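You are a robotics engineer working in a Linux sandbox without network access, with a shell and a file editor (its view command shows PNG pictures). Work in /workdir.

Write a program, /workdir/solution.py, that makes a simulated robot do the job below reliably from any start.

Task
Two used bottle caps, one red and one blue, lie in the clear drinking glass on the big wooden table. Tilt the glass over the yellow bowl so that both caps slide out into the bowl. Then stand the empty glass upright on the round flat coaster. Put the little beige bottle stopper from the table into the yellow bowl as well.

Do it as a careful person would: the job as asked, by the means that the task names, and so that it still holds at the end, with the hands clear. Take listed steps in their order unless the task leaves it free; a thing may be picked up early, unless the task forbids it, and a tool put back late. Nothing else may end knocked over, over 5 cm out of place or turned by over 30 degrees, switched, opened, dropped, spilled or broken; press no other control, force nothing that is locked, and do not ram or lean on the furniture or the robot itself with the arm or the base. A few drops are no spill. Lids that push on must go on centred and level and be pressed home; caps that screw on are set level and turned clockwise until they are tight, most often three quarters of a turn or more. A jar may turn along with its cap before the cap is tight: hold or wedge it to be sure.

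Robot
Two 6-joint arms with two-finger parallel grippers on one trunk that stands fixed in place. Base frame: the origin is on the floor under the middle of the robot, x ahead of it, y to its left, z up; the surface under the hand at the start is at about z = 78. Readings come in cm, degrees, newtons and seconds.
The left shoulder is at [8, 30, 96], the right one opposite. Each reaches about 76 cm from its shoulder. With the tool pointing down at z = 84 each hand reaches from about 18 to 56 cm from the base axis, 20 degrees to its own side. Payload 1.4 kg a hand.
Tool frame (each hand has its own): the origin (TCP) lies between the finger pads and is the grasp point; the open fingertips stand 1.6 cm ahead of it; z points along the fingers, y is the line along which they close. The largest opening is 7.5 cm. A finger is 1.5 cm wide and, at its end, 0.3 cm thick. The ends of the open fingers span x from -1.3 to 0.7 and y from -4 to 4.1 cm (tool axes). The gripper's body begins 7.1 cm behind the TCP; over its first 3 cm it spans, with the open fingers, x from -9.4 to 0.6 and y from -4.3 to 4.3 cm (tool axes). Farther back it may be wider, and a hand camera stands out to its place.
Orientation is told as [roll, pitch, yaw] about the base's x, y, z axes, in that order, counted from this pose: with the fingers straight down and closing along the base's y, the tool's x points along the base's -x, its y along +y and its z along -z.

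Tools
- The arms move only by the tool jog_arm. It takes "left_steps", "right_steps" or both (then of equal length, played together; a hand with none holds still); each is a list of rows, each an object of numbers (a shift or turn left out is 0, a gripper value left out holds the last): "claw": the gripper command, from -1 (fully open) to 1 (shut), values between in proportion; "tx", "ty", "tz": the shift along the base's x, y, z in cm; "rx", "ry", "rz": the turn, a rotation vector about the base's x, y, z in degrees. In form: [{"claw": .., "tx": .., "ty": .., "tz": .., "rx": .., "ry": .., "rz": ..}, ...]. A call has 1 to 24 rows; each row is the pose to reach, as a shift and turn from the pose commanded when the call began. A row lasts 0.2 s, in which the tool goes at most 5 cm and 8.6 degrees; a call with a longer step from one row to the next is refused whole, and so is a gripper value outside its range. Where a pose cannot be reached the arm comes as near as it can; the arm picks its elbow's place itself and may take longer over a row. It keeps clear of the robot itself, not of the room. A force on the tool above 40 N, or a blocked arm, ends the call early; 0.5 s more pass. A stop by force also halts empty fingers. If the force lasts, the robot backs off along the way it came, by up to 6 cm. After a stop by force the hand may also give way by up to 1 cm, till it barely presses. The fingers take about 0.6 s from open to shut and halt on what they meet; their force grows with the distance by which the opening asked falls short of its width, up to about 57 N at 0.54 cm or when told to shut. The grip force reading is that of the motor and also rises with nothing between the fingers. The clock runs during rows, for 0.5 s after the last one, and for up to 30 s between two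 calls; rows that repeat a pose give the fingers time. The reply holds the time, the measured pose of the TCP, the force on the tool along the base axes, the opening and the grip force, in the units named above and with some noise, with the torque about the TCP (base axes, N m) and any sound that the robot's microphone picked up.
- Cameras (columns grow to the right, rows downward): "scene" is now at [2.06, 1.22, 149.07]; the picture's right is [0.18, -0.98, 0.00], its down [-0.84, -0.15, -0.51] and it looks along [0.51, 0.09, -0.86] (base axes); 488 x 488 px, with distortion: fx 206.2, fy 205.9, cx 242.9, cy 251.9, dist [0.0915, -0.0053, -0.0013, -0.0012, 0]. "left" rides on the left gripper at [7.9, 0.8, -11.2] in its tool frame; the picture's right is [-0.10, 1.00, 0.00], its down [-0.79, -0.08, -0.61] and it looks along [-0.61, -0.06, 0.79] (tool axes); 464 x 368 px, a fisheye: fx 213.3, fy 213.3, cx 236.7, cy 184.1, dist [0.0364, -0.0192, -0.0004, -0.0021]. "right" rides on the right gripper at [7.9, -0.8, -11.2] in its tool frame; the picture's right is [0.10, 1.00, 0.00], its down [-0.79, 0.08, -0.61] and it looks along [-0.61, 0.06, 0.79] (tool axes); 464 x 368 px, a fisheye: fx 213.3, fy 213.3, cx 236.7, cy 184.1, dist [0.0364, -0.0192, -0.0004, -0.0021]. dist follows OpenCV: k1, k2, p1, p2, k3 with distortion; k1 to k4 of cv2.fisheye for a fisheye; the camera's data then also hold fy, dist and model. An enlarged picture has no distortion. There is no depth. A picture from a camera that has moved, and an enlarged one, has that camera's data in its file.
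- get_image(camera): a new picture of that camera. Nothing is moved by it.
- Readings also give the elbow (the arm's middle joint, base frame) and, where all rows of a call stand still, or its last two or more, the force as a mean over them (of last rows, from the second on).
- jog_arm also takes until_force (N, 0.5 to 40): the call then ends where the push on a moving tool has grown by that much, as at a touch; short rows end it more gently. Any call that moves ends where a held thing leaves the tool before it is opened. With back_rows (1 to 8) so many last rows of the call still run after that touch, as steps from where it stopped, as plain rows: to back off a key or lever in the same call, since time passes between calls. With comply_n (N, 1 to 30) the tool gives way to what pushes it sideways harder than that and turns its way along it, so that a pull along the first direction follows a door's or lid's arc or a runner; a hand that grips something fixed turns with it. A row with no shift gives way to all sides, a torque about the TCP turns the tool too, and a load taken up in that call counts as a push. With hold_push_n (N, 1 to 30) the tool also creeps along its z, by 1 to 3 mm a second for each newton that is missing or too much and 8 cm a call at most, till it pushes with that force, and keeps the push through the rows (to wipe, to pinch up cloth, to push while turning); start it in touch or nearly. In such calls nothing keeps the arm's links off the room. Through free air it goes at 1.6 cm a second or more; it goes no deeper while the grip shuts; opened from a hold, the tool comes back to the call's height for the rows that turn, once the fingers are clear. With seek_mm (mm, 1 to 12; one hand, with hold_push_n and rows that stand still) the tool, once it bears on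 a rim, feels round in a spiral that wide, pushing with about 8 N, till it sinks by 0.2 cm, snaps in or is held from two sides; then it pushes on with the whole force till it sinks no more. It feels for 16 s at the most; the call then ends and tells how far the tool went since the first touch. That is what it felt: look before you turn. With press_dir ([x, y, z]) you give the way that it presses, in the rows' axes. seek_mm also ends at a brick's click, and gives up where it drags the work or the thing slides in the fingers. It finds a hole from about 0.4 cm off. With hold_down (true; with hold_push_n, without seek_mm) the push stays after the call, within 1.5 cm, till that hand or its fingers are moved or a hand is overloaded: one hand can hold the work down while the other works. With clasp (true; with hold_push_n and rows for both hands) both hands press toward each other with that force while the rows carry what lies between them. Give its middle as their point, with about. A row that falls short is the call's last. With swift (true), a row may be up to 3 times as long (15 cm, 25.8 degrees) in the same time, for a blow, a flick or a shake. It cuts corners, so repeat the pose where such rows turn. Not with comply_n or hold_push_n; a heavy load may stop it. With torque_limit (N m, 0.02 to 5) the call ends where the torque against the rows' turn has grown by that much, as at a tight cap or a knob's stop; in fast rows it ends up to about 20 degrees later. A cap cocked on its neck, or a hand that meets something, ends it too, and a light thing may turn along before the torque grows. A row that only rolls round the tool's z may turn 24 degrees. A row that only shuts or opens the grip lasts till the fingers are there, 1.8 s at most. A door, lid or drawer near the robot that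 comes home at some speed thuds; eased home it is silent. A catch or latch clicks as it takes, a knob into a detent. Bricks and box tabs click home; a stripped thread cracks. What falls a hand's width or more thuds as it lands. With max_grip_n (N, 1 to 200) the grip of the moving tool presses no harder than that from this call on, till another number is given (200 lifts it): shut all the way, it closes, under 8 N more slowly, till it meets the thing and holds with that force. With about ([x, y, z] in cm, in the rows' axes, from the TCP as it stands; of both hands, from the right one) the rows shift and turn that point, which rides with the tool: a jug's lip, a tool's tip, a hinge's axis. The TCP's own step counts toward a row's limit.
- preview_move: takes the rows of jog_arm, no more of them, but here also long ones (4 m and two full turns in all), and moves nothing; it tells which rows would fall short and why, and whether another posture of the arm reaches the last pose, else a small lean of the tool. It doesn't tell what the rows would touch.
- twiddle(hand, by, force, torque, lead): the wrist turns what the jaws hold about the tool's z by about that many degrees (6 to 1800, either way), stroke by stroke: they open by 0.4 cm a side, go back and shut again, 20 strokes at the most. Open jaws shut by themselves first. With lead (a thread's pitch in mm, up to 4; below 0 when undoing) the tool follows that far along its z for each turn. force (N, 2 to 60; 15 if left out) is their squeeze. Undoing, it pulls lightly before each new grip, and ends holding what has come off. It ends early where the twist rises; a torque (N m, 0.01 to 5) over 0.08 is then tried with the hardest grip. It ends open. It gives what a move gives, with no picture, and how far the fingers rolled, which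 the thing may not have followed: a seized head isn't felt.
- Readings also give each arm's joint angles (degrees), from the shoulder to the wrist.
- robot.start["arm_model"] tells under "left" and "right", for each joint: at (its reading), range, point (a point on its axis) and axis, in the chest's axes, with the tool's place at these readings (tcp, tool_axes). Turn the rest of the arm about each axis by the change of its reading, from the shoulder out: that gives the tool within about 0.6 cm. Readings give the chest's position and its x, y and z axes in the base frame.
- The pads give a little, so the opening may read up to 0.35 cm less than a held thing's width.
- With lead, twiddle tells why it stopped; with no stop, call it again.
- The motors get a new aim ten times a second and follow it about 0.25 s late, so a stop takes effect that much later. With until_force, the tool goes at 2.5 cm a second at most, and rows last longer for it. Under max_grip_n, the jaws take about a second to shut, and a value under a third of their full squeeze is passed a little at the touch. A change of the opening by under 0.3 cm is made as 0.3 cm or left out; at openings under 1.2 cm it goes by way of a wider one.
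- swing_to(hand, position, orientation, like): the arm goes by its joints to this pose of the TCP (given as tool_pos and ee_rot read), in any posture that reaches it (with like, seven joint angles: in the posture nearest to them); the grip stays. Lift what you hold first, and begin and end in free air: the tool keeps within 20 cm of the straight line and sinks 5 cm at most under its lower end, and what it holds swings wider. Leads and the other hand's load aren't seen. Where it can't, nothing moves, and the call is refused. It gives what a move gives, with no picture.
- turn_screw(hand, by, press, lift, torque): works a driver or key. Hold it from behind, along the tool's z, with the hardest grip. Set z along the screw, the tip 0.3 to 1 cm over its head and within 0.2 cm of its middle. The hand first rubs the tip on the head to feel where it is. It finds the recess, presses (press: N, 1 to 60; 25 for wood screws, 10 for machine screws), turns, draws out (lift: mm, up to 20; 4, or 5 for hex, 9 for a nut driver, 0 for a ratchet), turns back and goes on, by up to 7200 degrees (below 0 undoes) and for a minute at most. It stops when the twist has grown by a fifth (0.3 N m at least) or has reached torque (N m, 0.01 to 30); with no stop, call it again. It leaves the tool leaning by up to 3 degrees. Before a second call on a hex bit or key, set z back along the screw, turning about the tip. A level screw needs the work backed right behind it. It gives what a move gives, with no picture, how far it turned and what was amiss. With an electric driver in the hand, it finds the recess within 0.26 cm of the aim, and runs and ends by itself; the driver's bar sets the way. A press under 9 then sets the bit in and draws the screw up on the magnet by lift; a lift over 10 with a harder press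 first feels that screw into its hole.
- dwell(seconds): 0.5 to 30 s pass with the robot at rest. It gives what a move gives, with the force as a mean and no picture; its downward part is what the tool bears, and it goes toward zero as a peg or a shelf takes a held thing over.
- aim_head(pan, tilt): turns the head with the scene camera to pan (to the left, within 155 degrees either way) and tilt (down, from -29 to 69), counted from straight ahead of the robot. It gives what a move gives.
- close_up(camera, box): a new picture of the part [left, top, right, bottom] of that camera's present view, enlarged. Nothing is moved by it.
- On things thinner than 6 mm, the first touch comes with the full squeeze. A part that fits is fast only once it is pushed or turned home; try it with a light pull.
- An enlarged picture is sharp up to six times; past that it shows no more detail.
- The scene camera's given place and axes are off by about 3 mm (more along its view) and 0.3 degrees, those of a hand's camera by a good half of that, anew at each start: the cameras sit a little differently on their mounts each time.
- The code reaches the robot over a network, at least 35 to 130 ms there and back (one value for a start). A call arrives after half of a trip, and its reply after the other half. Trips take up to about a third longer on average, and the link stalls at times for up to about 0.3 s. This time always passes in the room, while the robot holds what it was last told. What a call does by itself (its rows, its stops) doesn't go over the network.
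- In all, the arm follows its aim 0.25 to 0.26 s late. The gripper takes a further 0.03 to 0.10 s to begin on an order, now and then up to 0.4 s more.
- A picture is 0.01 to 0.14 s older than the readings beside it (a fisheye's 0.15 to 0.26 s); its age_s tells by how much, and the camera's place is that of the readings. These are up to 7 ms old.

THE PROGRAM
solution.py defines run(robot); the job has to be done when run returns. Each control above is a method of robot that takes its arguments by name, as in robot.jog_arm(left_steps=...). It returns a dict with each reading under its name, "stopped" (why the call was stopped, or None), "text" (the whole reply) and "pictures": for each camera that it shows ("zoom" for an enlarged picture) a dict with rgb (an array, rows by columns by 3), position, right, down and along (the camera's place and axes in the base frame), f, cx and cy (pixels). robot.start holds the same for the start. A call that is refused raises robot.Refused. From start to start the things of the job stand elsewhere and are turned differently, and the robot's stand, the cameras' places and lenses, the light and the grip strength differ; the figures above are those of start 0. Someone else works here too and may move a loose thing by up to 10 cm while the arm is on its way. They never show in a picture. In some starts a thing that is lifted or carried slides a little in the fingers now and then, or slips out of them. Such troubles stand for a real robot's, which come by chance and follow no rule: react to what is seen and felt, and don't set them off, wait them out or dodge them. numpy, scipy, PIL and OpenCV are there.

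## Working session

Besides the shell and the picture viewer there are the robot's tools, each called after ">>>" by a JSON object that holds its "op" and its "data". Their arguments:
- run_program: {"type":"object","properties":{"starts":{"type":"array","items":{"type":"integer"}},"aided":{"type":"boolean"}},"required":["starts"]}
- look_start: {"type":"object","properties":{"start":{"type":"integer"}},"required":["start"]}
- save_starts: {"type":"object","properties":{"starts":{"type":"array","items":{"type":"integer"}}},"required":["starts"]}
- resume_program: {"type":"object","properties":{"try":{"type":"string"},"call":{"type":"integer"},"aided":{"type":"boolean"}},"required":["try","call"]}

Start 0 reads:
time: 0.0
left_tool_pos: [39.81, 30.1, 88.67]
left_ee_rot: [-0.3, -0.3, 0.0]
left_ft_force: [0.1, 0.4, 0.1]
left_torque: [0.01, -0.02, 0.02]
left_finger_gap: 7.49
left_finger_force: 0.0
left_joint angles: [-0.3, 26.6, 0.0, 93.0, 60.1, 89.7, -0.3]
left_elbow: [19.79, 30.11, 119.6]
right_tool_pos: [39.46, -29.89, 88.5]
right_ee_rot: [0.4, 0.6, 0.2]
right_ft_force: [0.1, 0.5, 0.8]
right_torque: [0.01, 0.0, 0.02]
right_finger_gap: 7.49
right_finger_force: 0.0
right_joint angles: [0.0, 26.8, 0.0, 93.3, 60.5, 89.6, -0.2]
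right_elbow: [19.89, -30.01, 119.63]
chest position: [0.01, -0.01, 96.0]
chest axes: [[1.0, 0.0, 0.0], [0.0, 1.0, 0.0], [0.0, 0.0, 1.0]]
head pan, tilt: [10.4, 59.1]
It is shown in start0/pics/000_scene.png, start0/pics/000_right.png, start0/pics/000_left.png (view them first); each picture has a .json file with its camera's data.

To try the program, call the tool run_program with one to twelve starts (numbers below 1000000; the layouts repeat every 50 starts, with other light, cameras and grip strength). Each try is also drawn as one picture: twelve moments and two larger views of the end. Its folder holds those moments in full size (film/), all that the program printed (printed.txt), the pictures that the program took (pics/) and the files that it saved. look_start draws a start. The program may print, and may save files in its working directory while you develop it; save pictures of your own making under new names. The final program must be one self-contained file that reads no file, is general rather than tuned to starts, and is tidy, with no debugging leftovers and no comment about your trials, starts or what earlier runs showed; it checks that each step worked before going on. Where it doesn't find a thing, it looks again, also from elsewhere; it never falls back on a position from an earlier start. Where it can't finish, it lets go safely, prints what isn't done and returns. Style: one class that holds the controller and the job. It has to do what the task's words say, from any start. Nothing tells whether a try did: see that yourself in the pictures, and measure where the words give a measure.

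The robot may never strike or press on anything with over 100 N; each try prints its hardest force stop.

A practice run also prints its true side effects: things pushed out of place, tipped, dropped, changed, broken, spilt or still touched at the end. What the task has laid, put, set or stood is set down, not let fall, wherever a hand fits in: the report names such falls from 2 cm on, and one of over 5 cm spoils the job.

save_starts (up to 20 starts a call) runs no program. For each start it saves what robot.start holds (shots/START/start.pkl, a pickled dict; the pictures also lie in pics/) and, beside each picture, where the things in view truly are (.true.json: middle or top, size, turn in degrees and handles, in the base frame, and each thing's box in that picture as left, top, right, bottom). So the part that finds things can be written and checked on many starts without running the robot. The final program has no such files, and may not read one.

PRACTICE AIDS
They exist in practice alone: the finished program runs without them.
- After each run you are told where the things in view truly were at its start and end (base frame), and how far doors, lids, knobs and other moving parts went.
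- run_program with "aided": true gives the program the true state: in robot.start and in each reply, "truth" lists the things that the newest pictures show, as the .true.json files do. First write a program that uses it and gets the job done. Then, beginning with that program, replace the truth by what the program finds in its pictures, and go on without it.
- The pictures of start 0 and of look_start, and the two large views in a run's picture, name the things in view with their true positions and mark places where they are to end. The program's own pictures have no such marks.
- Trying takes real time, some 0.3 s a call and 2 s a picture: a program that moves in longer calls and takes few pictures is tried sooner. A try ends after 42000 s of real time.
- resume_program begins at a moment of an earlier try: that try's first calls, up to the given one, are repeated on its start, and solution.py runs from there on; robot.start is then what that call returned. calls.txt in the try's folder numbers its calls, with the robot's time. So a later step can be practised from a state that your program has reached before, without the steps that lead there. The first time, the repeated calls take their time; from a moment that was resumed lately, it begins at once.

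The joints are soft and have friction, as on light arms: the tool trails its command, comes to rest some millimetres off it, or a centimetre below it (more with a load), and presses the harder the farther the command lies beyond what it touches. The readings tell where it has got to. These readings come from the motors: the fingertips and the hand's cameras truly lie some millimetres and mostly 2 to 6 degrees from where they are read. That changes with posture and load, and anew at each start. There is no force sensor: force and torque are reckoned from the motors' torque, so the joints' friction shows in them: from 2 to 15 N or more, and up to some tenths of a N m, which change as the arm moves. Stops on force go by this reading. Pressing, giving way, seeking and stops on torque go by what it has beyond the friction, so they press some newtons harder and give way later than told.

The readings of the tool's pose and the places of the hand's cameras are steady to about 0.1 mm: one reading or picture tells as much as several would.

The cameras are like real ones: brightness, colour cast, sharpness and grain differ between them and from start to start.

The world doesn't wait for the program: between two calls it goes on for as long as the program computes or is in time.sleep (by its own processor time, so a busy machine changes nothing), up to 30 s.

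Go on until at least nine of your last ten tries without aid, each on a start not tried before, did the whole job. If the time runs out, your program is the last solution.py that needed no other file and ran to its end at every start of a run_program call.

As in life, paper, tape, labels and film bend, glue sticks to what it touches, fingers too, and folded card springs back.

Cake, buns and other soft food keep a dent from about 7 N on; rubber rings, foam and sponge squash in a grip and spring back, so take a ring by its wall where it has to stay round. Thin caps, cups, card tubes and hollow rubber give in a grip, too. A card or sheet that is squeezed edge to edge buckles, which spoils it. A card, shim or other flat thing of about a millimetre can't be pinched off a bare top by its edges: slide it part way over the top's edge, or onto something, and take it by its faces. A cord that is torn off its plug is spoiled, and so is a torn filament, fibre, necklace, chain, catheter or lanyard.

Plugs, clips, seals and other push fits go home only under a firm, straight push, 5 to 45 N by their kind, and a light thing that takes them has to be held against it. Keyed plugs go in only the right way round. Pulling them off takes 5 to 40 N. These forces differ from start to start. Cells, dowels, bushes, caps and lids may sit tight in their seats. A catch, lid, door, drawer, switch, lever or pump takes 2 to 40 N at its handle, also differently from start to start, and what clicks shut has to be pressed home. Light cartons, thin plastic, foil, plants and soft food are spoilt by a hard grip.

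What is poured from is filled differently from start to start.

```bash
cd /workdir; ls -laR . | head -50; cat start0/pics/*.json; nproc; free -g; python3 -V
```

```text
.:
total 16
drwxr-xr-x  4 agent agent 4096 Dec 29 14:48 .
drwxr-xr-x 22 root  root  4096 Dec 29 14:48 ..
drwxr-xr-x  2 agent agent 4096 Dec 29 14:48 pics
drwxr-xr-x  3 agent agent 4096 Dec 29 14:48 start0

./pics:
total 8
drwxr-xr-x 2 agent agent 4096 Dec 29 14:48 .
drwxr-xr-x 4 agent agent 4096 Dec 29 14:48 ..

./start0:
total 12
drwxr-xr-x 3 agent agent 4096 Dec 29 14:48 .
drwxr-xr-x 4 agent agent 4096 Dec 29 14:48 ..
drwxr-xr-x 2 agent agent 4096 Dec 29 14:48 pics

./start0/pics:
total 788
drwxr-xr-x 2 agent agent   4096 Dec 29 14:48 .
drwxr-xr-x 3 agent agent   4096 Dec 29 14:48 ..
-rw-r--r-- 1 agent agent    275 Jan  1  1970 000_left.json
-rw-r--r-- 1 agent agent 207616 Jan  1  1970 000_left.png
-rw-r--r-- 1 agent agent    274 Jan  1  1970 000_right.json
-rw-r--r-- 1 agent agent 256791 Jan  1  1970 000_right.png
-rw-r--r-- 1 agent agent    274 Jan  1  1970 000_scene.json
-rw-r--r-- 1 agent agent 318605 Jan  1  1970 000_scene.png
{"position": [31.82, 30.89, 99.92], "right": [0.0951, 0.9955, -0.0044], "down": [0.7823, -0.0719, 0.6187], "along": [0.6156, -0.0623, -0.7856], "f": 213.3, "cx": 236.7, "cy": 184.1, "fy": 213.3, "dist": [0.0364, -0.0192, -0.0004, -0.0021], "model": "fisheye", "age_s": 0.214}{"position": [31.67, -30.82, 99.82], "right": [-0.1033, 0.9946, 0.0083], "down": [0.7916, 0.0772, 0.6062], "along": [0.6023, 0.0691, -0.7953], "f": 213.3, "cx": 236.7, "cy": 184.1, "fy": 213.3, "dist": [0.0364, -0.0192, -0.0004, -0.0021], "model": "fisheye", "age_s": 0.183}{"position": [2.06, 1.22, 149.07], "right": [0.1802, -0.9836, 0.0], "down": [-0.8436, -0.1546, -0.5143], "along": [0.5058, 0.0927, -0.8576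], "f": 206.2, "cx": 242.9, "cy": 251.9, "fy": 205.9, "dist": [0.0915, -0.0053, -0.0013, -0.0012, 0], "model": "radial", "age_s": 0.051}2
               total        used        free      shared  buff/cache   available
Mem:               3           0           3           0           0           3
Swap:              0           0           0
Python 3.13.15
```

View /workdir/start0/pics/000_scene.png

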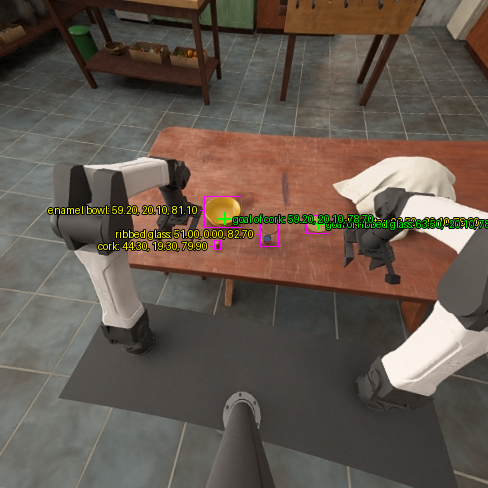

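View /workdir/start0/pics/000_right.png

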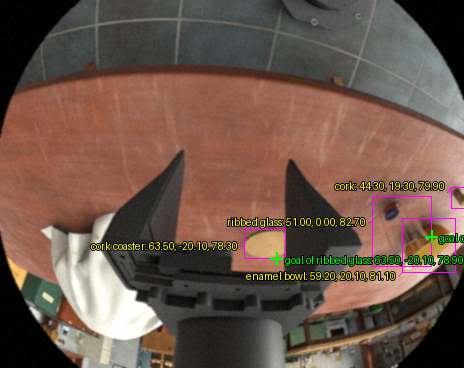

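View /workdir/start0/pics/000_left.png

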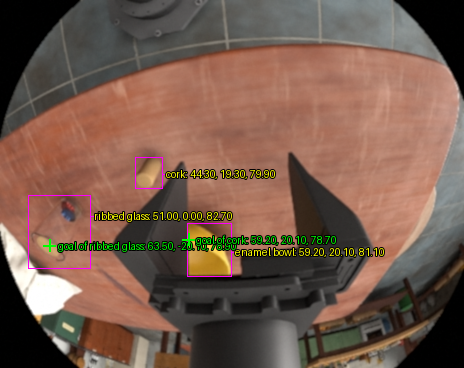

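>>> {"op": "save_starts", "data": {"starts": [0,1,2,3,4,5,6,7,8,9,10,11,12,13,14,15,16,17,18,19]}}

```text
shots/0: start.pkl, pics/000_scene.true.json, pics/000_right.true.json, pics/000_left.true.json
shots/1: start.pkl, pics/000_scene.true.json, pics/000_right.true.json, pics/000_left.true.json
shots/2: start.pkl, pics/000_scene.true.json, pics/000_right.true.json, pics/000_left.true.json
shots/3: start.pkl, pics/000_scene.true.json, pics/000_right.true.json, pics/000_left.true.json
shots/4: start.pkl, pics/000_scene.true.json, pics/000_right.true.json, pics/000_left.true.json
shots/5: start.pkl, pics/000_scene.true.json, pics/000_right.true.json, pics/000_left.true.json
shots/6: start.pkl, pics/000_scene.true.json, pics/000_right.true.json, pics/000_left.true.json
shots/7: start.pkl, pics/000_scene.true.json, pics/000_right.true.json, pics/000_left.true.json
shots/8: start.pkl, pics/000_scene.true.json, pics/000_right.true.json, pics/000_left.true.json
shots/9: start.pkl, pics/000_scene.true.json, pics/000_right.true.json, pics/000_left.true.json
shots/10: start.pkl, pics/000_scene.true.json, pics/000_right.true.json, pics/000_left.true.json
shots/11: start.pkl, pics/000_scene.true.json, pics/000_right.true.json, pics/000_left.true.json
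shots/12: start.pkl, pics/000_scene.true.json, pics/000_right.true.json, pics/000_left.true.json
shots/13: start.pkl, pics/000_scene.true.json, pics/000_right.true.json, pics/000_left.true.json
shots/14: start.pkl, pics/000_scene.true.json, pics/000_right.true.json, pics/000_left.true.json
shots/15: start.pkl, pics/000_scene.true.json, pics/000_right.true.json, pics/000_left.true.json
shots/16: start.pkl, pics/000_scene.true.json, pics/000_right.true.json, pics/000_left.true.json
shots/17: start.pkl, pics/000_scene.true.json, pics/000_right.true.json, pics/000_left.true.json
shots/18: start.pkl, pics/000_scene.true.json, pics/000_right.true.json, pics/000_left.true.json
shots/19: start.pkl, pics/000_scene.true.json, pics/000_right.true.json, pics/000_left.true.json
```

```bash
cd /workdir; ls shots/0 shots/0/pics; cat shots/0/pics/000_scene.true.json; echo; python3 -c "
import pickle, numpy as np
d=pickle.load(open('shots/0/start.pkl','rb'))
for k,v in d.items():
    if k=='pictures':
        for c,p in v.items():
            print(c,{a:(b.shape if a=='rgb' else b) for a,b in p.items()})
    else: print(k,':',v)
"; pip list 2>/dev/null
```

```text
shots/0:
pics
start.pkl

shots/0/pics:
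000_left.json
000_left.png
000_left.true.json
000_right.json
000_right.png
000_right.true.json
000_scene.json
000_scene.png
000_scene.true.json
{"time_s": 0.0, "things": [{"name": "ribbed glass", "centre": [51.0, 0.0, 82.7], "size": [6.8, 6.8, 9.3], "yaw": 90.0, "tilt": 0, "foot_top_z": [78.0, 87.3], "box": [260, 220, 278, 246]}, {"name": "enamel bowl", "centre": [59.2, 20.1, 81.1], "size": [15.0, 14.3, 6.1], "yaw": 83.0, "tilt": 0, "foot_top_z": [78.0, 84.1], "box": [204, 196, 241, 227]}, {"name": "cork coaster", "centre": [63.5, -20.1, 78.3], "size": [9.4, 9.4, 0.6], "yaw": 62.0, "tilt": 0, "foot_top_z": [78.0, 78.6], "box": [306, 215, 329, 233]}, {"name": "cork", "centre": [44.3, 19.3, 79.9], "size": [2.2, 2.2, 3.8], "yaw": -72.0, "tilt": 0, "foot_top_z": [78.0, 81.8], "box": [214, 240, 220, 249]}]}
stopped : None
text : time: 0.0
left_tool_pos: [39.81, 30.1, 88.67]
left_ee_rot: [-0.3, -0.3, 0.0]
left_ft_force: [0.1, 0.4, 0.1]
left_torque: [0.01, -0.02, 0.02]
left_finger_gap: 7.49
left_finger_force: 0.0
left_joint angles: [-0.3, 26.6, 0.0, 93.0, 60.1, 89.7, -0.3]
left_elbow: [19.79, 30.11, 119.6]
right_tool_pos: [39.46, -29.89, 88.5]
right_ee_rot: [0.4, 0.6, 0.2]
right_ft_force: [0.1, 0.5, 0.8]
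right_torque: [0.01, 0.0, 0.02]
right_finger_gap: 7.49
right_finger_force: 0.0
right_joint angles: [0.0, 26.8, 0.0, 93.3, 60.5, 89.6, -0.2]
right_elbow: [19.89, -30.01, 119.63]
chest position: [0.01, -0.01, 96.0]
chest axes: [[1.0, 0.0, 0.0], [0.0, 1.0, 0.0], [0.0, 0.0, 1.0]]
head pan, tilt: [10.4, 59.1]
time : 0.0
left_tool_pos : [39.81, 30.1, 88.67]
left_ee_rot : [-0.3, -0.3, 0.0]
left_ft_force : [0.1, 0.4, 0.1]
left_torque : [0.01, -0.02, 0.02]
left_finger_gap : 7.49
left_finger_force : 0.0
left_joint angles : [-0.3, 26.6, 0.0, 93.0, 60.1, 89.7, -0.3]
left_elbow : [19.79, 30.11, 119.6]
right_tool_pos : [39.46, -29.89, 88.5]
right_ee_rot : [0.4, 0.6, 0.2]
right_ft_force : [0.1, 0.5, 0.8]
right_torque : [0.01, 0.0, 0.02]
right_finger_gap : 7.49
right_finger_force : 0.0
right_joint angles : [0.0, 26.8, 0.0, 93.3, 60.5, 89.6, -0.2]
right_elbow : [19.89, -30.01, 119.63]
chest position : [0.01, -0.01, 96.0]
chest axes : [[1.0, 0.0, 0.0], [0.0, 1.0, 0.0], [0.0, 0.0, 1.0]]
head pan, tilt : [10.4, 59.1]
scene {'position': array([  2.06,   1.22, 149.07]), 'right': array([ 0.1802, -0.9836,  0.    ]), 'down': array([-0.8436, -0.1546, -0.5143]), 'along': array([ 0.5058,  0.0927, -0.8576]), 'f': 206.2, 'cx': 242.9, 'cy': 251.9, 'fy': 205.9, 'dist': array([ 0.0915, -0.0053, -0.0013, -0.0012,  0.    ]), 'model': 'radial', 'age_s': 0.051, 'rgb': (488, 488, 3)}
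right {'position': array([ 31.67, -30.82,  99.82]), 'right': array([-0.1033,  0.9946,  0.0083]), 'down': array([0.7916, 0.0772, 0.6062]), 'along': array([ 0.6023,  0.0691, -0.7953]), 'f': 213.3, 'cx': 236.7, 'cy': 184.1, 'fy': 213.3, 'dist': array([ 0.0364, -0.0192, -0.0004, -0.0021]), 'model': 'fisheye', 'age_s': 0.183, 'rgb': (368, 464, 3)}
left {'position': array([31.82, 30.89, 99.92]), 'right': array([ 0.0951,  0.9955, -0.0044]), 'down': array([ 0.7823, -0.0719,  0.6187]), 'along': array([ 0.6156, -0.0623, -0.7856]), 'f': 213.3, 'cx': 236.7, 'cy': 184.1, 'fy': 213.3, 'dist': array([ 0.0364, -0.0192, -0.0004, -0.0021]), 'model': 'fisheye', 'age_s': 0.214, 'rgb': (368, 464, 3)}
arm_model : {'left': {'at': [-0.3, 26.6, 0.0, 92.97, 60.1, 89.67, -0.26], 'range': [[-148.0, 173.0], [-88.0, 118.0], [0.0, 0.0], [2.0, 175.0], [-88.0, 88.0], [2.0, 178.0], [-118.0, 118.0]], 'point': [[6.0, 30.0, -4.09], [8.0, 30.01, 0.0], [8.0, 30.01, 0.0], [19.82, 30.07, 23.61], [44.09, 30.2, 16.73], [48.08, 30.22, 9.35], [44.15, 30.18, 5.8]], 'axis': [[0.0, 0.0, -1.0], [-0.0053, 1.0, 0.0], [0.0, 0.0, 0.0], [-0.0053, 1.0, 0.0], [-0.0053, 1.0, 0.0], [1.0, 0.0053, 0.0057], [-0.0057, 0.0058, 1.0]], 'slides': [False, False, False, False, False, False, False], 'tcp': [39.83, 30.1, -7.32], 'tool_axes': [[-1.0, -0.0008, -0.0057], [-0.0007, 1.0, -0.0058], [0.0057, -0.0058, -1.0]]}, 'right': {'at': [0.0, 26.79, 0.0, 93.29, 60.5, 89.62, -0.24], 'range': [[-148.0, 173.0], [-88.0, 118.0], [0.0, 0.0], [2.0, 175.0], [-88.0, 88.0], [2.0, 178.0], [-118.0, 118.0]], 'point': [[6.0, -30.0, -4.09], [8.0, -30.0, 0.0], [8.0, -30.0, 0.0], [19.9, -30.0, 23.57], [44.11, -29.99, 16.48], [47.98, -30.0, 9.04], [44.0, -29.97, 5.55]], 'axis': [[0.0, 0.0, 1.0], [-0.0001, 1.0, 0.0], [0.0, 0.0, 0.0], [-0.0001, 1.0, 0.0], [-0.0001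, 1.0, 0.0], [-1.0, -0.0001, 0.0101], [-0.0101, 0.0067, -0.9999]], 'slides': [False, False, False, False, False, False, False], 'tcp': [39.46, -29.91, -7.5], 'tool_axes': [[-0.9999, -0.0043, 0.0101], [-0.0042, 1.0, 0.0067], [-0.0101, 0.0067, -0.9999]]}}
```

>>> {"op": "save_starts", "data": {"starts": [20,21,22,23,24,25,26,27,28,29]}}

```text
shots/20: start.pkl, pics/000_scene.true.json, pics/000_right.true.json, pics/000_left.true.json
shots/21: start.pkl, pics/000_scene.true.json, pics/000_right.true.json, pics/000_left.true.json
shots/22: start.pkl, pics/000_scene.true.json, pics/000_right.true.json, pics/000_left.true.json
shots/23: start.pkl, pics/000_scene.true.json, pics/000_right.true.json, pics/000_left.true.json
shots/24: start.pkl, pics/000_scene.true.json, pics/000_right.true.json, pics/000_left.true.json
shots/25: start.pkl, pics/000_scene.true.json, pics/000_right.true.json, pics/000_left.true.json
shots/26: start.pkl, pics/000_scene.true.json, pics/000_right.true.json, pics/000_left.true.json
shots/27: start.pkl, pics/000_scene.true.json, pics/000_right.true.json, pics/000_left.true.json
shots/28: start.pkl, pics/000_scene.true.json, pics/000_right.true.json, pics/000_left.true.json
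shots/29: start.pkl, pics/000_scene.true.json, pics/000_right.true.json, pics/000_left.true.json
```

```bash
cd /workdir; cat > summ.py <<'E'
import pickle, json, glob, os, numpy as np
for s in sorted(int(x) for x in os.listdir('shots')):
    d=pickle.load(open(f'shots/{s}/start.pkl','rb'))
    th={}
    for c in ['scene','left','right']:
        for t in json.load(open(f'shots/{s}/pics/000_{c}.true.json'))['things']: th[t['name']]=t
    print(s,d['head pan, tilt'],d['left_tool_pos'],d['right_tool_pos'],d['chest position'])
    for n,t in th.items(): print('    ',n,t['centre'],t['size'],t['yaw'],t['tilt'],t['foot_top_z'])
E
python3 summ.py
```

```text
0 [10.4, 59.1] [39.81, 30.1, 88.67] [39.46, -29.89, 88.5] [0.01, -0.01, 96.0]
     ribbed glass [51.0, 0.0, 82.7] [6.8, 6.8, 9.3] 90.0 0 [78.0, 87.3]
     enamel bowl [59.2, 20.1, 81.1] [15.0, 14.3, 6.1] 83.0 0 [78.0, 84.1]
     cork coaster [63.5, -20.1, 78.3] [9.4, 9.4, 0.6] 62.0 0 [78.0, 78.6]
     cork [44.3, 19.3, 79.9] [2.2, 2.2, 3.8] -72.0 0 [78.0, 81.8]
1 [12.8, 42.8] [39.67, 30.0, 88.55] [39.37, -30.3, 88.45] [0.0, 0.01, 96.0]
     ribbed glass [51.0, 0.0, 82.7] [6.8, 6.8, 9.3] 90.0 0 [78.0, 87.3]
     enamel bowl [59.5, 30.0, 81.1] [15.0, 14.3, 6.1] 97.0 0 [78.0, 84.1]
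     cork coaster [56.7, -14.9, 78.3] [9.4, 9.4, 0.6] -83.0 0 [78.0, 78.6]
     cork [44.8, 3.5, 79.9] [2.2, 2.2, 3.8] -66.0 0 [78.0, 81.8]
2 [-4.8, 51.6] [39.66, 29.9, 88.5] [39.83, -29.73, 88.41] [0.0, 0.01, 95.99]
     ribbed glass [51.0, -5.0, 82.7] [6.8, 6.8, 9.3] 90.0 0 [78.0, 87.3]
     enamel bowl [59.6, 27.6, 81.1] [15.0, 14.3, 6.1] -115.0 0 [78.0, 84.1]
     cork coaster [47.9, -37.6, 78.3] [9.4, 9.4, 0.6] 51.0 0 [78.0, 78.6]
     cork [53.0, 4.3, 79.9] [2.2, 2.2, 3.8] -37.0 0 [78.0, 81.8]
3 [2.6, 53.0] [39.82, 29.96, 88.66] [39.87, -30.04, 88.53] [-0.01, -0.02, 95.99]
     ribbed glass [51.0, 0.0, 82.7] [6.8, 6.8, 9.3] 90.0 0 [78.0, 87.3]
     enamel bowl [52.3, 22.7, 81.1] [15.0, 14.3, 6.1] -50.0 0 [78.0, 84.1]
     cork coaster [49.6, -17.6, 78.3] [9.4, 9.4, 0.6] 108.0 0 [78.0, 78.6]
     cork [42.5, 6.0, 79.9] [2.2, 2.2, 3.8] -156.0 0 [78.0, 81.8]
4 [-5.3, 43.6] [39.8, 30.29, 88.52] [39.8, -30.3, 88.3] [0.0, -0.01, 95.98]
     ribbed glass [56.0, 0.0, 82.7] [6.8, 6.8, 9.3] 90.0 0 [78.0, 87.3]
     enamel bowl [60.8, 15.8, 81.1] [15.0, 14.3, 6.1] -15.0 0 [78.0, 84.1]
     cork coaster [52.3, -29.8, 78.3] [9.4, 9.4, 0.6] 49.0 0 [78.0, 78.6]
     cork [48.7, 15.4, 79.9] [2.2, 2.2, 3.8] 12.0 0 [78.0, 81.8]
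5 [-3.6, 49.8] [39.96, 30.11, 88.56] [39.78, -30.08, 88.42] [0.01, 0.01, 96.01]
     ribbed glass [51.0, 0.0, 82.7] [6.8, 6.8, 9.3] 90.0 0 [78.0, 87.3]
     enamel bowl [66.5, 22.0, 81.1] [15.0, 14.3, 6.1] -76.0 0 [78.0, 84.1]
     cork coaster [43.5, -31.2, 78.3] [9.4, 9.4, 0.6] 115.0 0 [78.0, 78.6]
     cork [40.6, 16.1, 79.9] [2.2, 2.2, 3.8] 83.0 0 [78.0, 81.8]
6 [5.0, 46.8] [39.66, 30.09, 88.56] [39.59, -30.03, 88.48] [0.01, 0.01, 95.99]
     ribbed glass [51.0, 5.0, 82.7] [6.8, 6.8, 9.3] 90.0 0 [78.0, 87.3]
     enamel bowl [59.1, 19.5, 81.1] [15.0, 14.3, 6.1] -110.0 0 [78.0, 84.1]
     cork coaster [50.0, -7.4, 78.3] [9.4, 9.4, 0.6] 18.0 0 [78.0, 78.6]
     cork [42.4, 8.6, 79.9] [2.2, 2.2, 3.8] -79.0 0 [78.0, 81.8]Traceback (most recent call last):
  File "/workdir/summ.py", line 8, in <module>
    for n,t in th.items(): print('    ',n,t['centre'],t['size'],t['yaw'],t['tilt'],t['foot_top_z'])
                                                      ~^^^^^^^^
KeyError: 'size'
```

```bash
cd /workdir; cat shots/7/pics/*.true.json; cat > summ.py <<'E'
import pickle, json, glob, os, numpy as np
for s in sorted(int(x) for x in os.listdir('shots')):
    d=pickle.load(open(f'shots/{s}/start.pkl','rb'))
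    th={}
    for c in ['left','right','scene']:
        for t in json.load(open(f'shots/{s}/pics/000_{c}.true.json'))['things']: th[t['name']]=t
    print(s,d['head pan, tilt'],' | '.join(f"{n[:7]} {t.get('centre')} {t.get('size') if t.get('size') not in ([6.8,6.8,9.3],[15.0,14.3,6.1],[9.4,9.4,0.6],[2.2,2.2,3.8]) else ''}" for n,t in sorted(th.items())))
E
echo; python3 summ.py
```

```text
{"time_s": 0.0, "things": [{"name": "ribbed glass", "centre": [56.0, -5.0, 82.7], "size": [6.8, 6.8, 9.3], "yaw": 90.0, "tilt": 0, "foot_top_z": [78.0, 87.3], "box": [35, 211, 92, 277]}, {"name": "enamel bowl", "centre": [72.5, 22.2, 81.1], "size": [15.0, 14.3, 6.1], "yaw": 119.0, "tilt": 0, "foot_top_z": [78.0, 84.1], "box": [190, 265, 239, 278]}, {"name": "cork coaster", "centre": [49.2, -27.2, 78.3], "size": [9.4, 9.4, 0.6], "yaw": 28.0, "tilt": 0, "foot_top_z": [78.0, 78.6], "box": [2, 185, 26, 216]}, {"name": "cork", "centre": [49.6, -5.4, 79.9], "size": [2.2, 2.2, 3.8], "yaw": -62.0, "tilt": 0, "foot_top_z": [78.0, 81.8], "box": [43, 194, 63, 218]}]}{"time_s": 0.0, "things": [{"name": "ribbed glass", "centre": [56.0, -5.0, 82.7], "size": [6.8, 6.8, 9.3], "yaw": 90.0, "tilt": 0, "foot_top_z": [78.0, 87.3], "box": [346, 218, 406, 289]}, {"name": "enamel bowl", "centre": [72.5, 22.2, 81.1], "size": [15.0, 14.3, 6.1], "yaw": 119.0, "tilt": 0, "foot_top_z": [78.0, 84.1], "box": [382, 253, 436, 302]}, {"name": "cork coaster", "centre": [49.2, -27.2, 78.3], "size": [9.4, 9.4, 0.6], "yaw": 28.0, "tilt": 0, "foot_top_z": [78.0, 78.6], "box": [214, 159, 285, 216]}, {"name": "cork", "centre": [49.6, -5.4, 79.9], "size": [2.2, 2.2, 3.8], "yaw": -62.0, "tilt": 0, "foot_top_z": [78.0, 81.8], "box": [372, 199, 395, 226]}]}{"time_s": 0.0, "things": [{"name": "ribbed glass", "centre": [56.0, -5.0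, 82.7], "size": [6.8, 6.8, 9.3], "yaw": 90.0, "tilt": 0, "foot_top_z": [78.0, 87.3], "box": [225, 276, 239, 297]}, {"name": "enamel bowl", "centre": [72.5, 22.2, 81.1], "size": [15.0, 14.3, 6.1], "yaw": 119.0, "tilt": 0, "foot_top_z": [78.0, 84.1], "box": [165, 260, 194, 283]}, {"name": "cork coaster", "centre": [49.2, -27.2, 78.3], "size": [9.4, 9.4, 0.6], "yaw": 28.0, "tilt": 0, "foot_top_z": [78.0, 78.6], "box": [268, 290, 285, 306]}, {"name": "cork", "centre": [49.6, -5.4, 79.9], "size": [2.2, 2.2, 3.8], "yaw": -62.0, "tilt": 0, "foot_top_z": [78.0, 81.8], "box": [233, 298, 238, 306]}]}
0 [10.4, 59.1] cork [44.3, 19.3, 79.9]  | cork co [63.5, -20.1, 78.3]  | enamel  [59.2, 20.1, 81.1]  | ribbed  [51.0, 0.0, 82.7] 
1 [12.8, 42.8] cork [44.8, 3.5, 79.9]  | cork co [56.7, -14.9, 78.3]  | enamel  [59.5, 30.0, 81.1]  | ribbed  [51.0, 0.0, 82.7] 
2 [-4.8, 51.6] cork [53.0, 4.3, 79.9]  | cork co [47.9, -37.6, 78.3]  | enamel  [59.6, 27.6, 81.1]  | ribbed  [51.0, -5.0, 82.7] 
3 [2.6, 53.0] cork [42.5, 6.0, 79.9]  | cork co [49.6, -17.6, 78.3]  | enamel  [52.3, 22.7, 81.1]  | ribbed  [51.0, 0.0, 82.7] 
4 [-5.3, 43.6] cork [48.7, 15.4, 79.9]  | cork co [52.3, -29.8, 78.3]  | enamel  [60.8, 15.8, 81.1]  | ribbed  [56.0, 0.0, 82.7] 
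5 [-3.6, 49.8] cork [40.6, 16.1, 79.9]  | cork co [43.5, -31.2, 78.3]  | enamel  [66.5, 22.0, 81.1]  | ribbed  [51.0, 0.0, 82.7] 
6 [5.0, 46.8] bread c [81.1, -46.9, 86.2] None | cork [42.4, 8.6, 79.9]  | cork co [50.0, -7.4, 78.3]  | enamel  [59.1, 19.5, 81.1]  | ribbed  [51.0, 5.0, 82.7] 
7 [-10.0, 40.5] cork [49.6, -5.4, 79.9]  | cork co [49.2, -27.2, 78.3]  | enamel  [72.5, 22.2, 81.1]  | ribbed  [56.0, -5.0, 82.7] 
8 [5.4, 58.8] cork [43.7, 7.5, 79.9]  | cork co [61.8, -17.0, 78.3]  | enamel  [65.6, 17.4, 81.1]  | ribbed  [51.0, -5.0, 82.7] 
9 [-3.7, 48.2] cork [46.7, -7.0, 79.9]  | cork co [68.9, -21.8, 78.3]  | enamel  [50.6, 11.5, 81.1]  | ribbed  [56.0, -5.0, 82.7] 
10 [6.2, 53.7] cork [55.0, 9.7, 79.9]  | cork co [60.1, -14.4, 78.3]  | enamel  [49.4, 20.2, 81.1]  | ribbed  [51.0, 0.0, 82.7] 
11 [-1.6, 44.2] cork [43.8, -4.5, 79.9]  | cork co [43.9, -30.1, 78.3]  | enamel  [61.9, 33.2, 81.1]  | ribbed  [51.0, 0.0, 82.7] 
12 [7.2, 46.8] cork [49.0, 1.8, 79.9]  | cork co [64.0, -10.4, 78.3]  | enamel  [62.6, 15.6, 81.1]  | ribbed  [56.0, 0.0, 82.7] 
13 [-0.4, 62.5] cork [43.8, 0.1, 79.9]  | cork co [43.8, -32.0, 78.3]  | enamel  [57.5, 31.1, 81.1]  | ribbed  [51.0, 0.0, 82.7] 
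14 [12.2, 54.7] cork [58.2, 14.9, 79.9]  | cork co [55.1, -13.4, 78.3]  | enamel  [59.6, 34.5, 81.1]  | ribbed  [56.0, 5.0, 82.7] 
15 [7.0, 51.5] cork [48.1, -9.8, 79.9]  | cork co [68.2, -20.6, 78.3]  | enamel  [64.2, 28.9, 81.1]  | ribbed  [56.0, -5.0, 82.7] 
16 [3.5, 52.7] cork [43.3, 2.0, 79.9]  | cork co [58.2, -19.4, 78.3]  | enamel  [61.1, 8.0, 81.1]  | ribbed  [46.0, -5.0, 82.7] 
17 [12.2, 57.3] cork [46.3, 19.8, 79.9]  | cork co [67.6, -10.1, 78.3]  | enamel  [65.6, 35.6, 81.1]  | ribbed  [56.0, 5.0, 82.7] 
18 [0.2, 44.4] bread b [76.0, -47.0, 82.6] [31.8, 31.8, 9.1] | bread c [76.1, -46.9, 86.2] None | cork [38.3, 12.9, 79.9]  | cork co [54.4, -14.1, 78.3]  | enamel  [60.7, 18.7, 81.1]  | ribbed  [46.0, 5.0, 82.7] 
19 [15.1, 48.4] bread b [81.0, -47.0, 82.6] [31.8, 31.8, 9.1] | bread c [81.1, -46.9, 86.2] None | cork [43.8, 26.6, 79.9]  | cork co [57.9, -10.0, 78.3]  | enamel  [59.5, 37.7, 81.1]  | ribbed  [51.0, 5.0, 82.7] 
20 [-6.6, 42.8] cork [48.3, 14.6, 79.9]  | cork co [52.2, -35.0, 78.3]  | enamel  [67.7, 27.0, 81.1]  | ribbed  [56.0, -5.0, 82.7] 
21 [4.9, 46.5] cork [48.6, 15.2, 79.9]  | cork co [55.5, -15.7, 78.3]  | enamel  [67.8, 24.5, 81.1]  | ribbed  [56.0, 0.0, 82.7] 
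22 [18.2, 62.6] cork [47.5, 6.3, 79.9]  | cork co [60.5, -13.0, 78.3]  | enamel  [43.1, 23.5, 81.1]  | ribbed  [51.0, 0.0, 82.7] 
23 [19.8, 61.3] bread b [76.0, -47.0, 82.6] [31.8, 31.8, 9.1] | bread c [76.1, -46.9, 86.2] None | cork [37.9, 10.2, 79.9]  | cork co [41.8, -11.0, 78.3]  | enamel  [57.6, 29.6, 81.1]  | ribbed  [46.0, 5.0, 82.7] 
24 [10.8, 66.6] bread b [76.0, -52.0, 82.6] [31.8, 31.8, 9.1] | bread c [76.1, -51.9, 86.2] None | cork [41.5, 13.2, 79.9]  | cork co [37.9, -18.5, 78.3]  | enamel  [42.5, 24.3, 81.1]  | ribbed  [46.0, 0.0, 82.7] 
25 [-8.2, 65.1] cork [37.6, -1.7, 79.9]  | cork co [56.2, -23.3, 78.3]  | enamel  [46.6, 16.4, 81.1]  | ribbed  [46.0, -5.0, 82.7] 
26 [-3.7, 58.0] cork [42.7, -3.8, 79.9]  | cork co [47.3, -24.3, 78.3]  | enamel  [61.2, 20.8, 81.1]  | ribbed  [51.0, 0.0, 82.7] 
27 [-2.8, 57.6] cork [50.2, 13.7, 79.9]  | cork co [56.3, -19.6, 78.3]  | enamel  [71.0, 19.6, 81.1]  | ribbed  [56.0, -5.0, 82.7] 
28 [8.8, 53.1] bread b [76.0, -47.0, 82.6] [31.8, 31.8, 9.1] | bread c [76.1, -46.9, 86.2] None | cork [36.0, 14.6, 79.9]  | cork co [46.6, -8.9, 78.3]  | enamel  [45.3, 27.8, 81.1]  | ribbed  [46.0, 5.0, 82.7] 
29 [-4.6, 51.4] cork [48.0, 18.8, 79.9]  | cork co [46.0, -33.2, 78.3]  | enamel  [66.5, 29.0, 81.1]  | ribbed  [51.0, 0.0, 82.7] 
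```

```bash
cd /workdir; mkdir -p v; cat > mont.py <<'E'
import pickle, numpy as np, cv2, sys
from PIL import Image
def load(s): return pickle.load(open(f'shots/{s}/start.pkl','rb'))
ims=[load(s)['pictures']['scene']['rgb'] for s in range(12)]
rows=[np.hstack(ims[i*4:i*4+4]) for i in range(3)]
Image.fromarray(np.vstack(rows)).save('v/m0.png')
im=load(0)['pictures']['scene']['rgb'][170:290,180:360]
Image.fromarray(cv2.resize(im,None,fx=6,fy=6,interpolation=cv2.INTER_CUBIC)).save('v/m1.png')
E
python3 mont.py
```

```text
(no output)
```

View /workdir/v/m0.png

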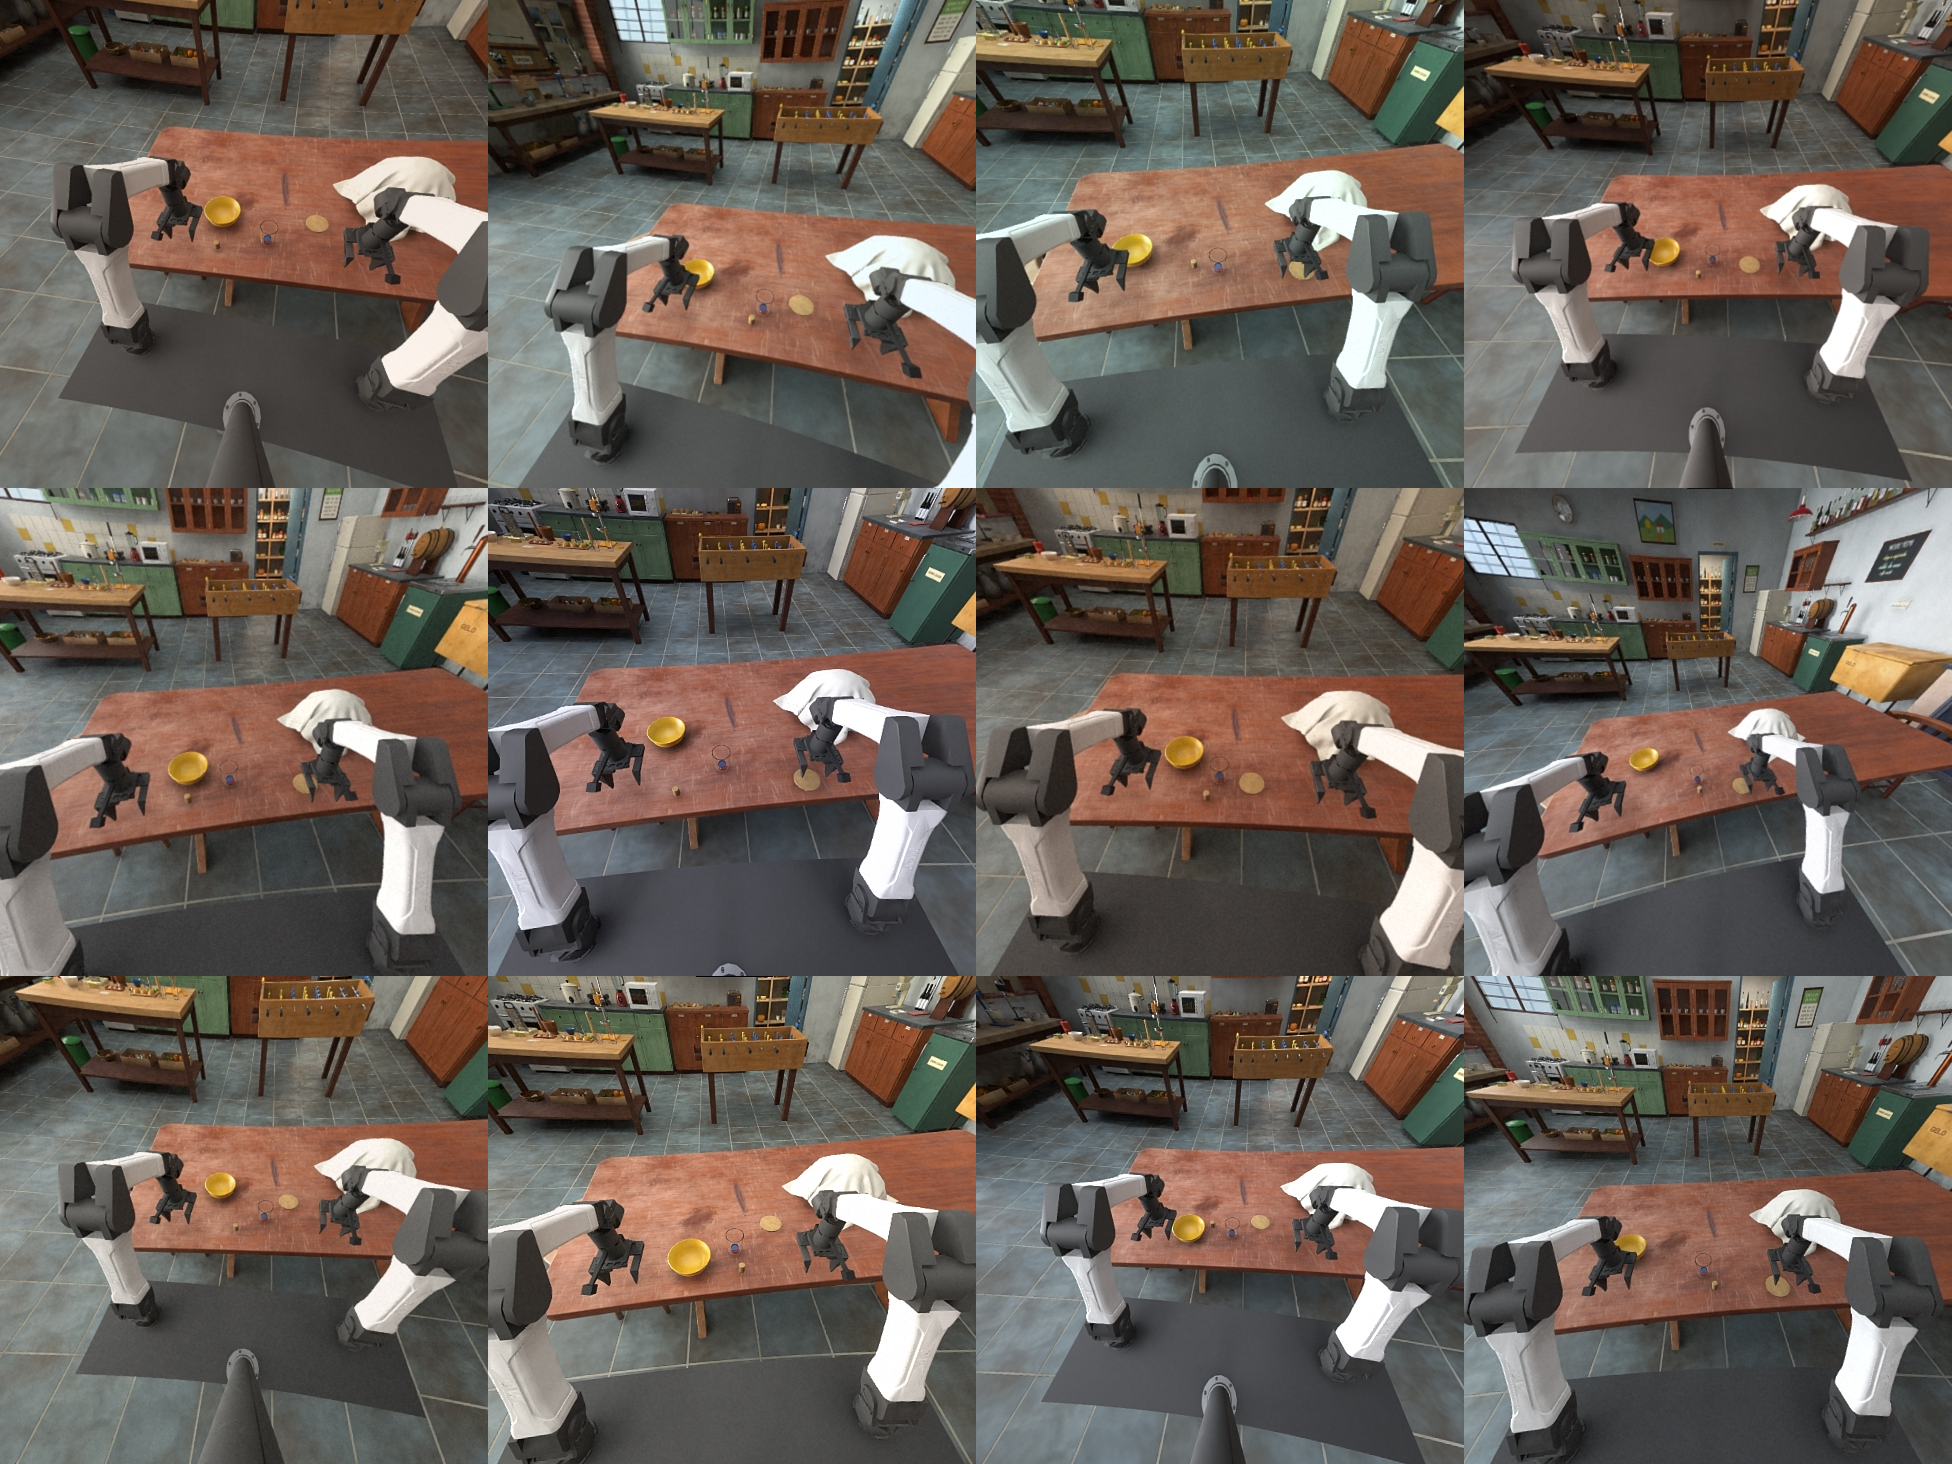

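View /workdir/v/m1.png

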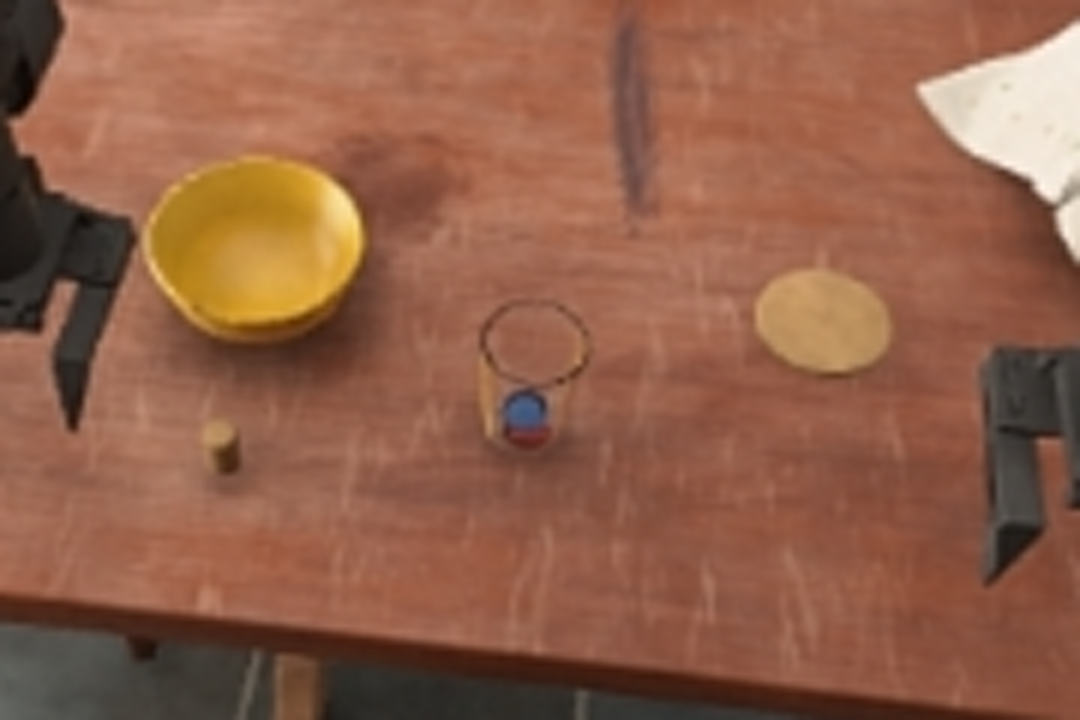

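```bash
cd /workdir; cat > solution.py <<'E'
import pickle, time, numpy as np
def run(robot):
    log=[]
    def rec(n,r):
        log.append((n,r)); print(n, r.get('time'), list(r.get('pictures',{}).keys())); return r
    rec('start',robot.start)
    r=rec('head',robot.aim_head(pan=0,tilt=55)); print(r['text'])
    r=rec('img',robot.get_image(camera='scene')); print(r['text'])
    r=rec('z1',robot.close_up(camera='scene',box=[144,144,344,344])); print(r['text'])
    print({k:(v.shape if k=='rgb' else v) for k,v in r['pictures']['zoom'].items()})
    r=rec('z2',robot.close_up(camera='scene',box=[210,205,290,285]))
    print({k:(v.shape if k=='rgb' else v) for k,v in r['pictures']['zoom'].items()})
    r=rec('z3',robot.close_up(camera='left',box=[130,100,330,300]))
    print({k:(v.shape if k=='rgb' else v) for k,v in r['pictures']['zoom'].items()})
    rows=[dict(tz=3*(i+1),ty=-2*(i+1)) for i in range(5)]
    r=rec('jog',robot.jog_arm(left_steps=rows)); print(r['text'])
    r=rec('prev',robot.preview_move(left_steps=[dict(tx=40)])); print(r)
    r=rec('dwell',robot.dwell(seconds=1)); print(r['text'])
    r=rec('imgl',robot.get_image(camera='left')); print(r['text'])
    r=rec('imgr',robot.get_image(camera='right')); print(r['text'])
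    pickle.dump(log,open('log.pkl','wb'))
E
```

```text
(no output)
```

>>> {"op": "run_program", "data": {"starts": [0], "aided": true}}

```text
start 0: the program ran to its end; ended at 5 s after 10 calls; force stops 0; side effects: none; picture: runs/003_start0/film.png
truly, at the start (base frame, cm): ribbed glass middle [51.0, 0.0, 82.7], turned 90.0 degrees; enamel bowl middle [59.2, 20.1, 81.1], turned 83.0 degrees; cork coaster middle [63.5, -20.1, 78.3], turned 62.0 degrees; cork middle [44.3, 19.3, 79.9], turned -72.0 degrees
truly, at the end (base frame, cm): ribbed glass middle [51.0, 0.0, 82.7], turned 90.0 degrees; enamel bowl middle [59.2, 20.1, 81.1], turned 83.0 degrees; cork coaster middle [63.5, -20.1, 78.3], turned 62.0 degrees; cork middle [44.3, 19.3, 79.9], turned -72.0 degrees
nger_force: 0.1
left_joint angles: [11.6, 26.7, 0.0, 64.6, 87.6, 89.5, 11.5]
left_elbow: [19.58, 27.2, 119.59]
left hand out of reach, approached as far as the arm can: row 5 (row 5: joint 4 at its end (1 is at the shoulder); short by 3.5 cm and 0.0 degrees)
right_tool_pos: [39.46, -29.89, 88.49]
right_ee_rot: [0.4, 0.6, 0.2]
right_ft_force: [0.2, 1.0, 1.1]
right_torque: [0.01, 0.03, 0.01]
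right_finger_gap: 7.49
right_finger_force: 0.1
right_joint angles: [0.0, 26.8, 0.0, 93.3, 60.5, 89.6, -0.2]
right_elbow: [19.89, -30.01, 119.63]
left joints allow a turn about the tool's z of: [130.0, -110.0]
chest position: [0.01, -0.01, 96.0]
chest axes: [[1.0, 0.0, 0.0], [0.0, 1.0, 0.0], [0.0, 0.0, 1.0]]
head pan, tilt: [0.0, 55.0]
prev None []
{'stopped': None, 'text': 'left hand would fall short: row 1 (row 1: joint 4 at its end (1 is at the shoulder); short by 39.6 cm and 0.0 degrees; no clear posture reaches the last pose from here)', 'left hand would fall short': 'row 1 (row 1: joint 4 at its end (1 is at the shoulder); short by 39.6 cm and 0.0 degrees; no clear posture reaches the last pose from here)', 'truth': [{'name': 'ribbed glass', 'centre': [51.0, 0.0, 82.7], 'size': [6.8, 6.8, 9.3], 'yaw': 90.0, 'tilt': 0, 'foot_top_z': [78.0, 87.3]}, {'name': 'enamel bowl', 'centre': [59.2, 20.1, 81.1], 'size': [15.0, 14.3, 6.1], 'yaw': 83.0, 'tilt': 0, 'foot_top_z': [78.0, 84.1]}, {'name': 'cork coaster', 'centre': [63.5, -20.1, 78.3], 'size': [9.4, 9.4, 0.6], 'yaw': 62.0, 'tilt': 0, 'foot_top_z': [78.0, 78.6]}, {'name': 'cork', 'centre': [44.3, 19.3, 79.9], 'size': [2.2, 2.2, 3.8], 'yaw': -72.0, 'tilt': 0, 'foot_top_z': [78.0, 81.8]}], 'pictures': {}}
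dwell 4.6 []
time: 4.6
left_tool_pos: [39.72, 22.02, 100.9]
left_ee_rot: [-0.7, -0.9, -0.1]
left_ft_force: [-5.1, 1.6, -1.2]
left_mean force: [-4.9, 1.28, -2.18]
left_torque: [-0.03, -0.04, -0.04]
left_finger_gap: 7.49
left_finger_force: 0.1
left_joint angles: [11.6, 26.7, 0.0, 64.6, 87.6, 89.5, 11.5]
left_elbow: [19.58, 27.2, 119.59]
right_tool_pos: [39.46, -29.88, 88.49]
right_ee_rot: [0.4, 0.6, 0.2]
right_ft_force: [0.1, -0.4, -0.5]
right_mean force: [0.03, -0.1, 0.0]
right_torque: [0.0, 0.0, -0.03]
right_finger_gap: 7.49
right_finger_force: 0.0
right_joint angles: [0.0, 26.8, 0.0, 93.3, 60.5, 89.6, -0.2]
right_elbow: [19.89, -30.01, 119.63]
chest position: [0.01, -0.01, 96.0]
chest axes: [[1.0, 0.0, 0.0], [0.0, 1.0, 0.0], [0.0, 0.0, 1.0]]
head pan, tilt: [0.0, 55.0]
imgl None ['left']
taken
imgr None ['right']
taken
```

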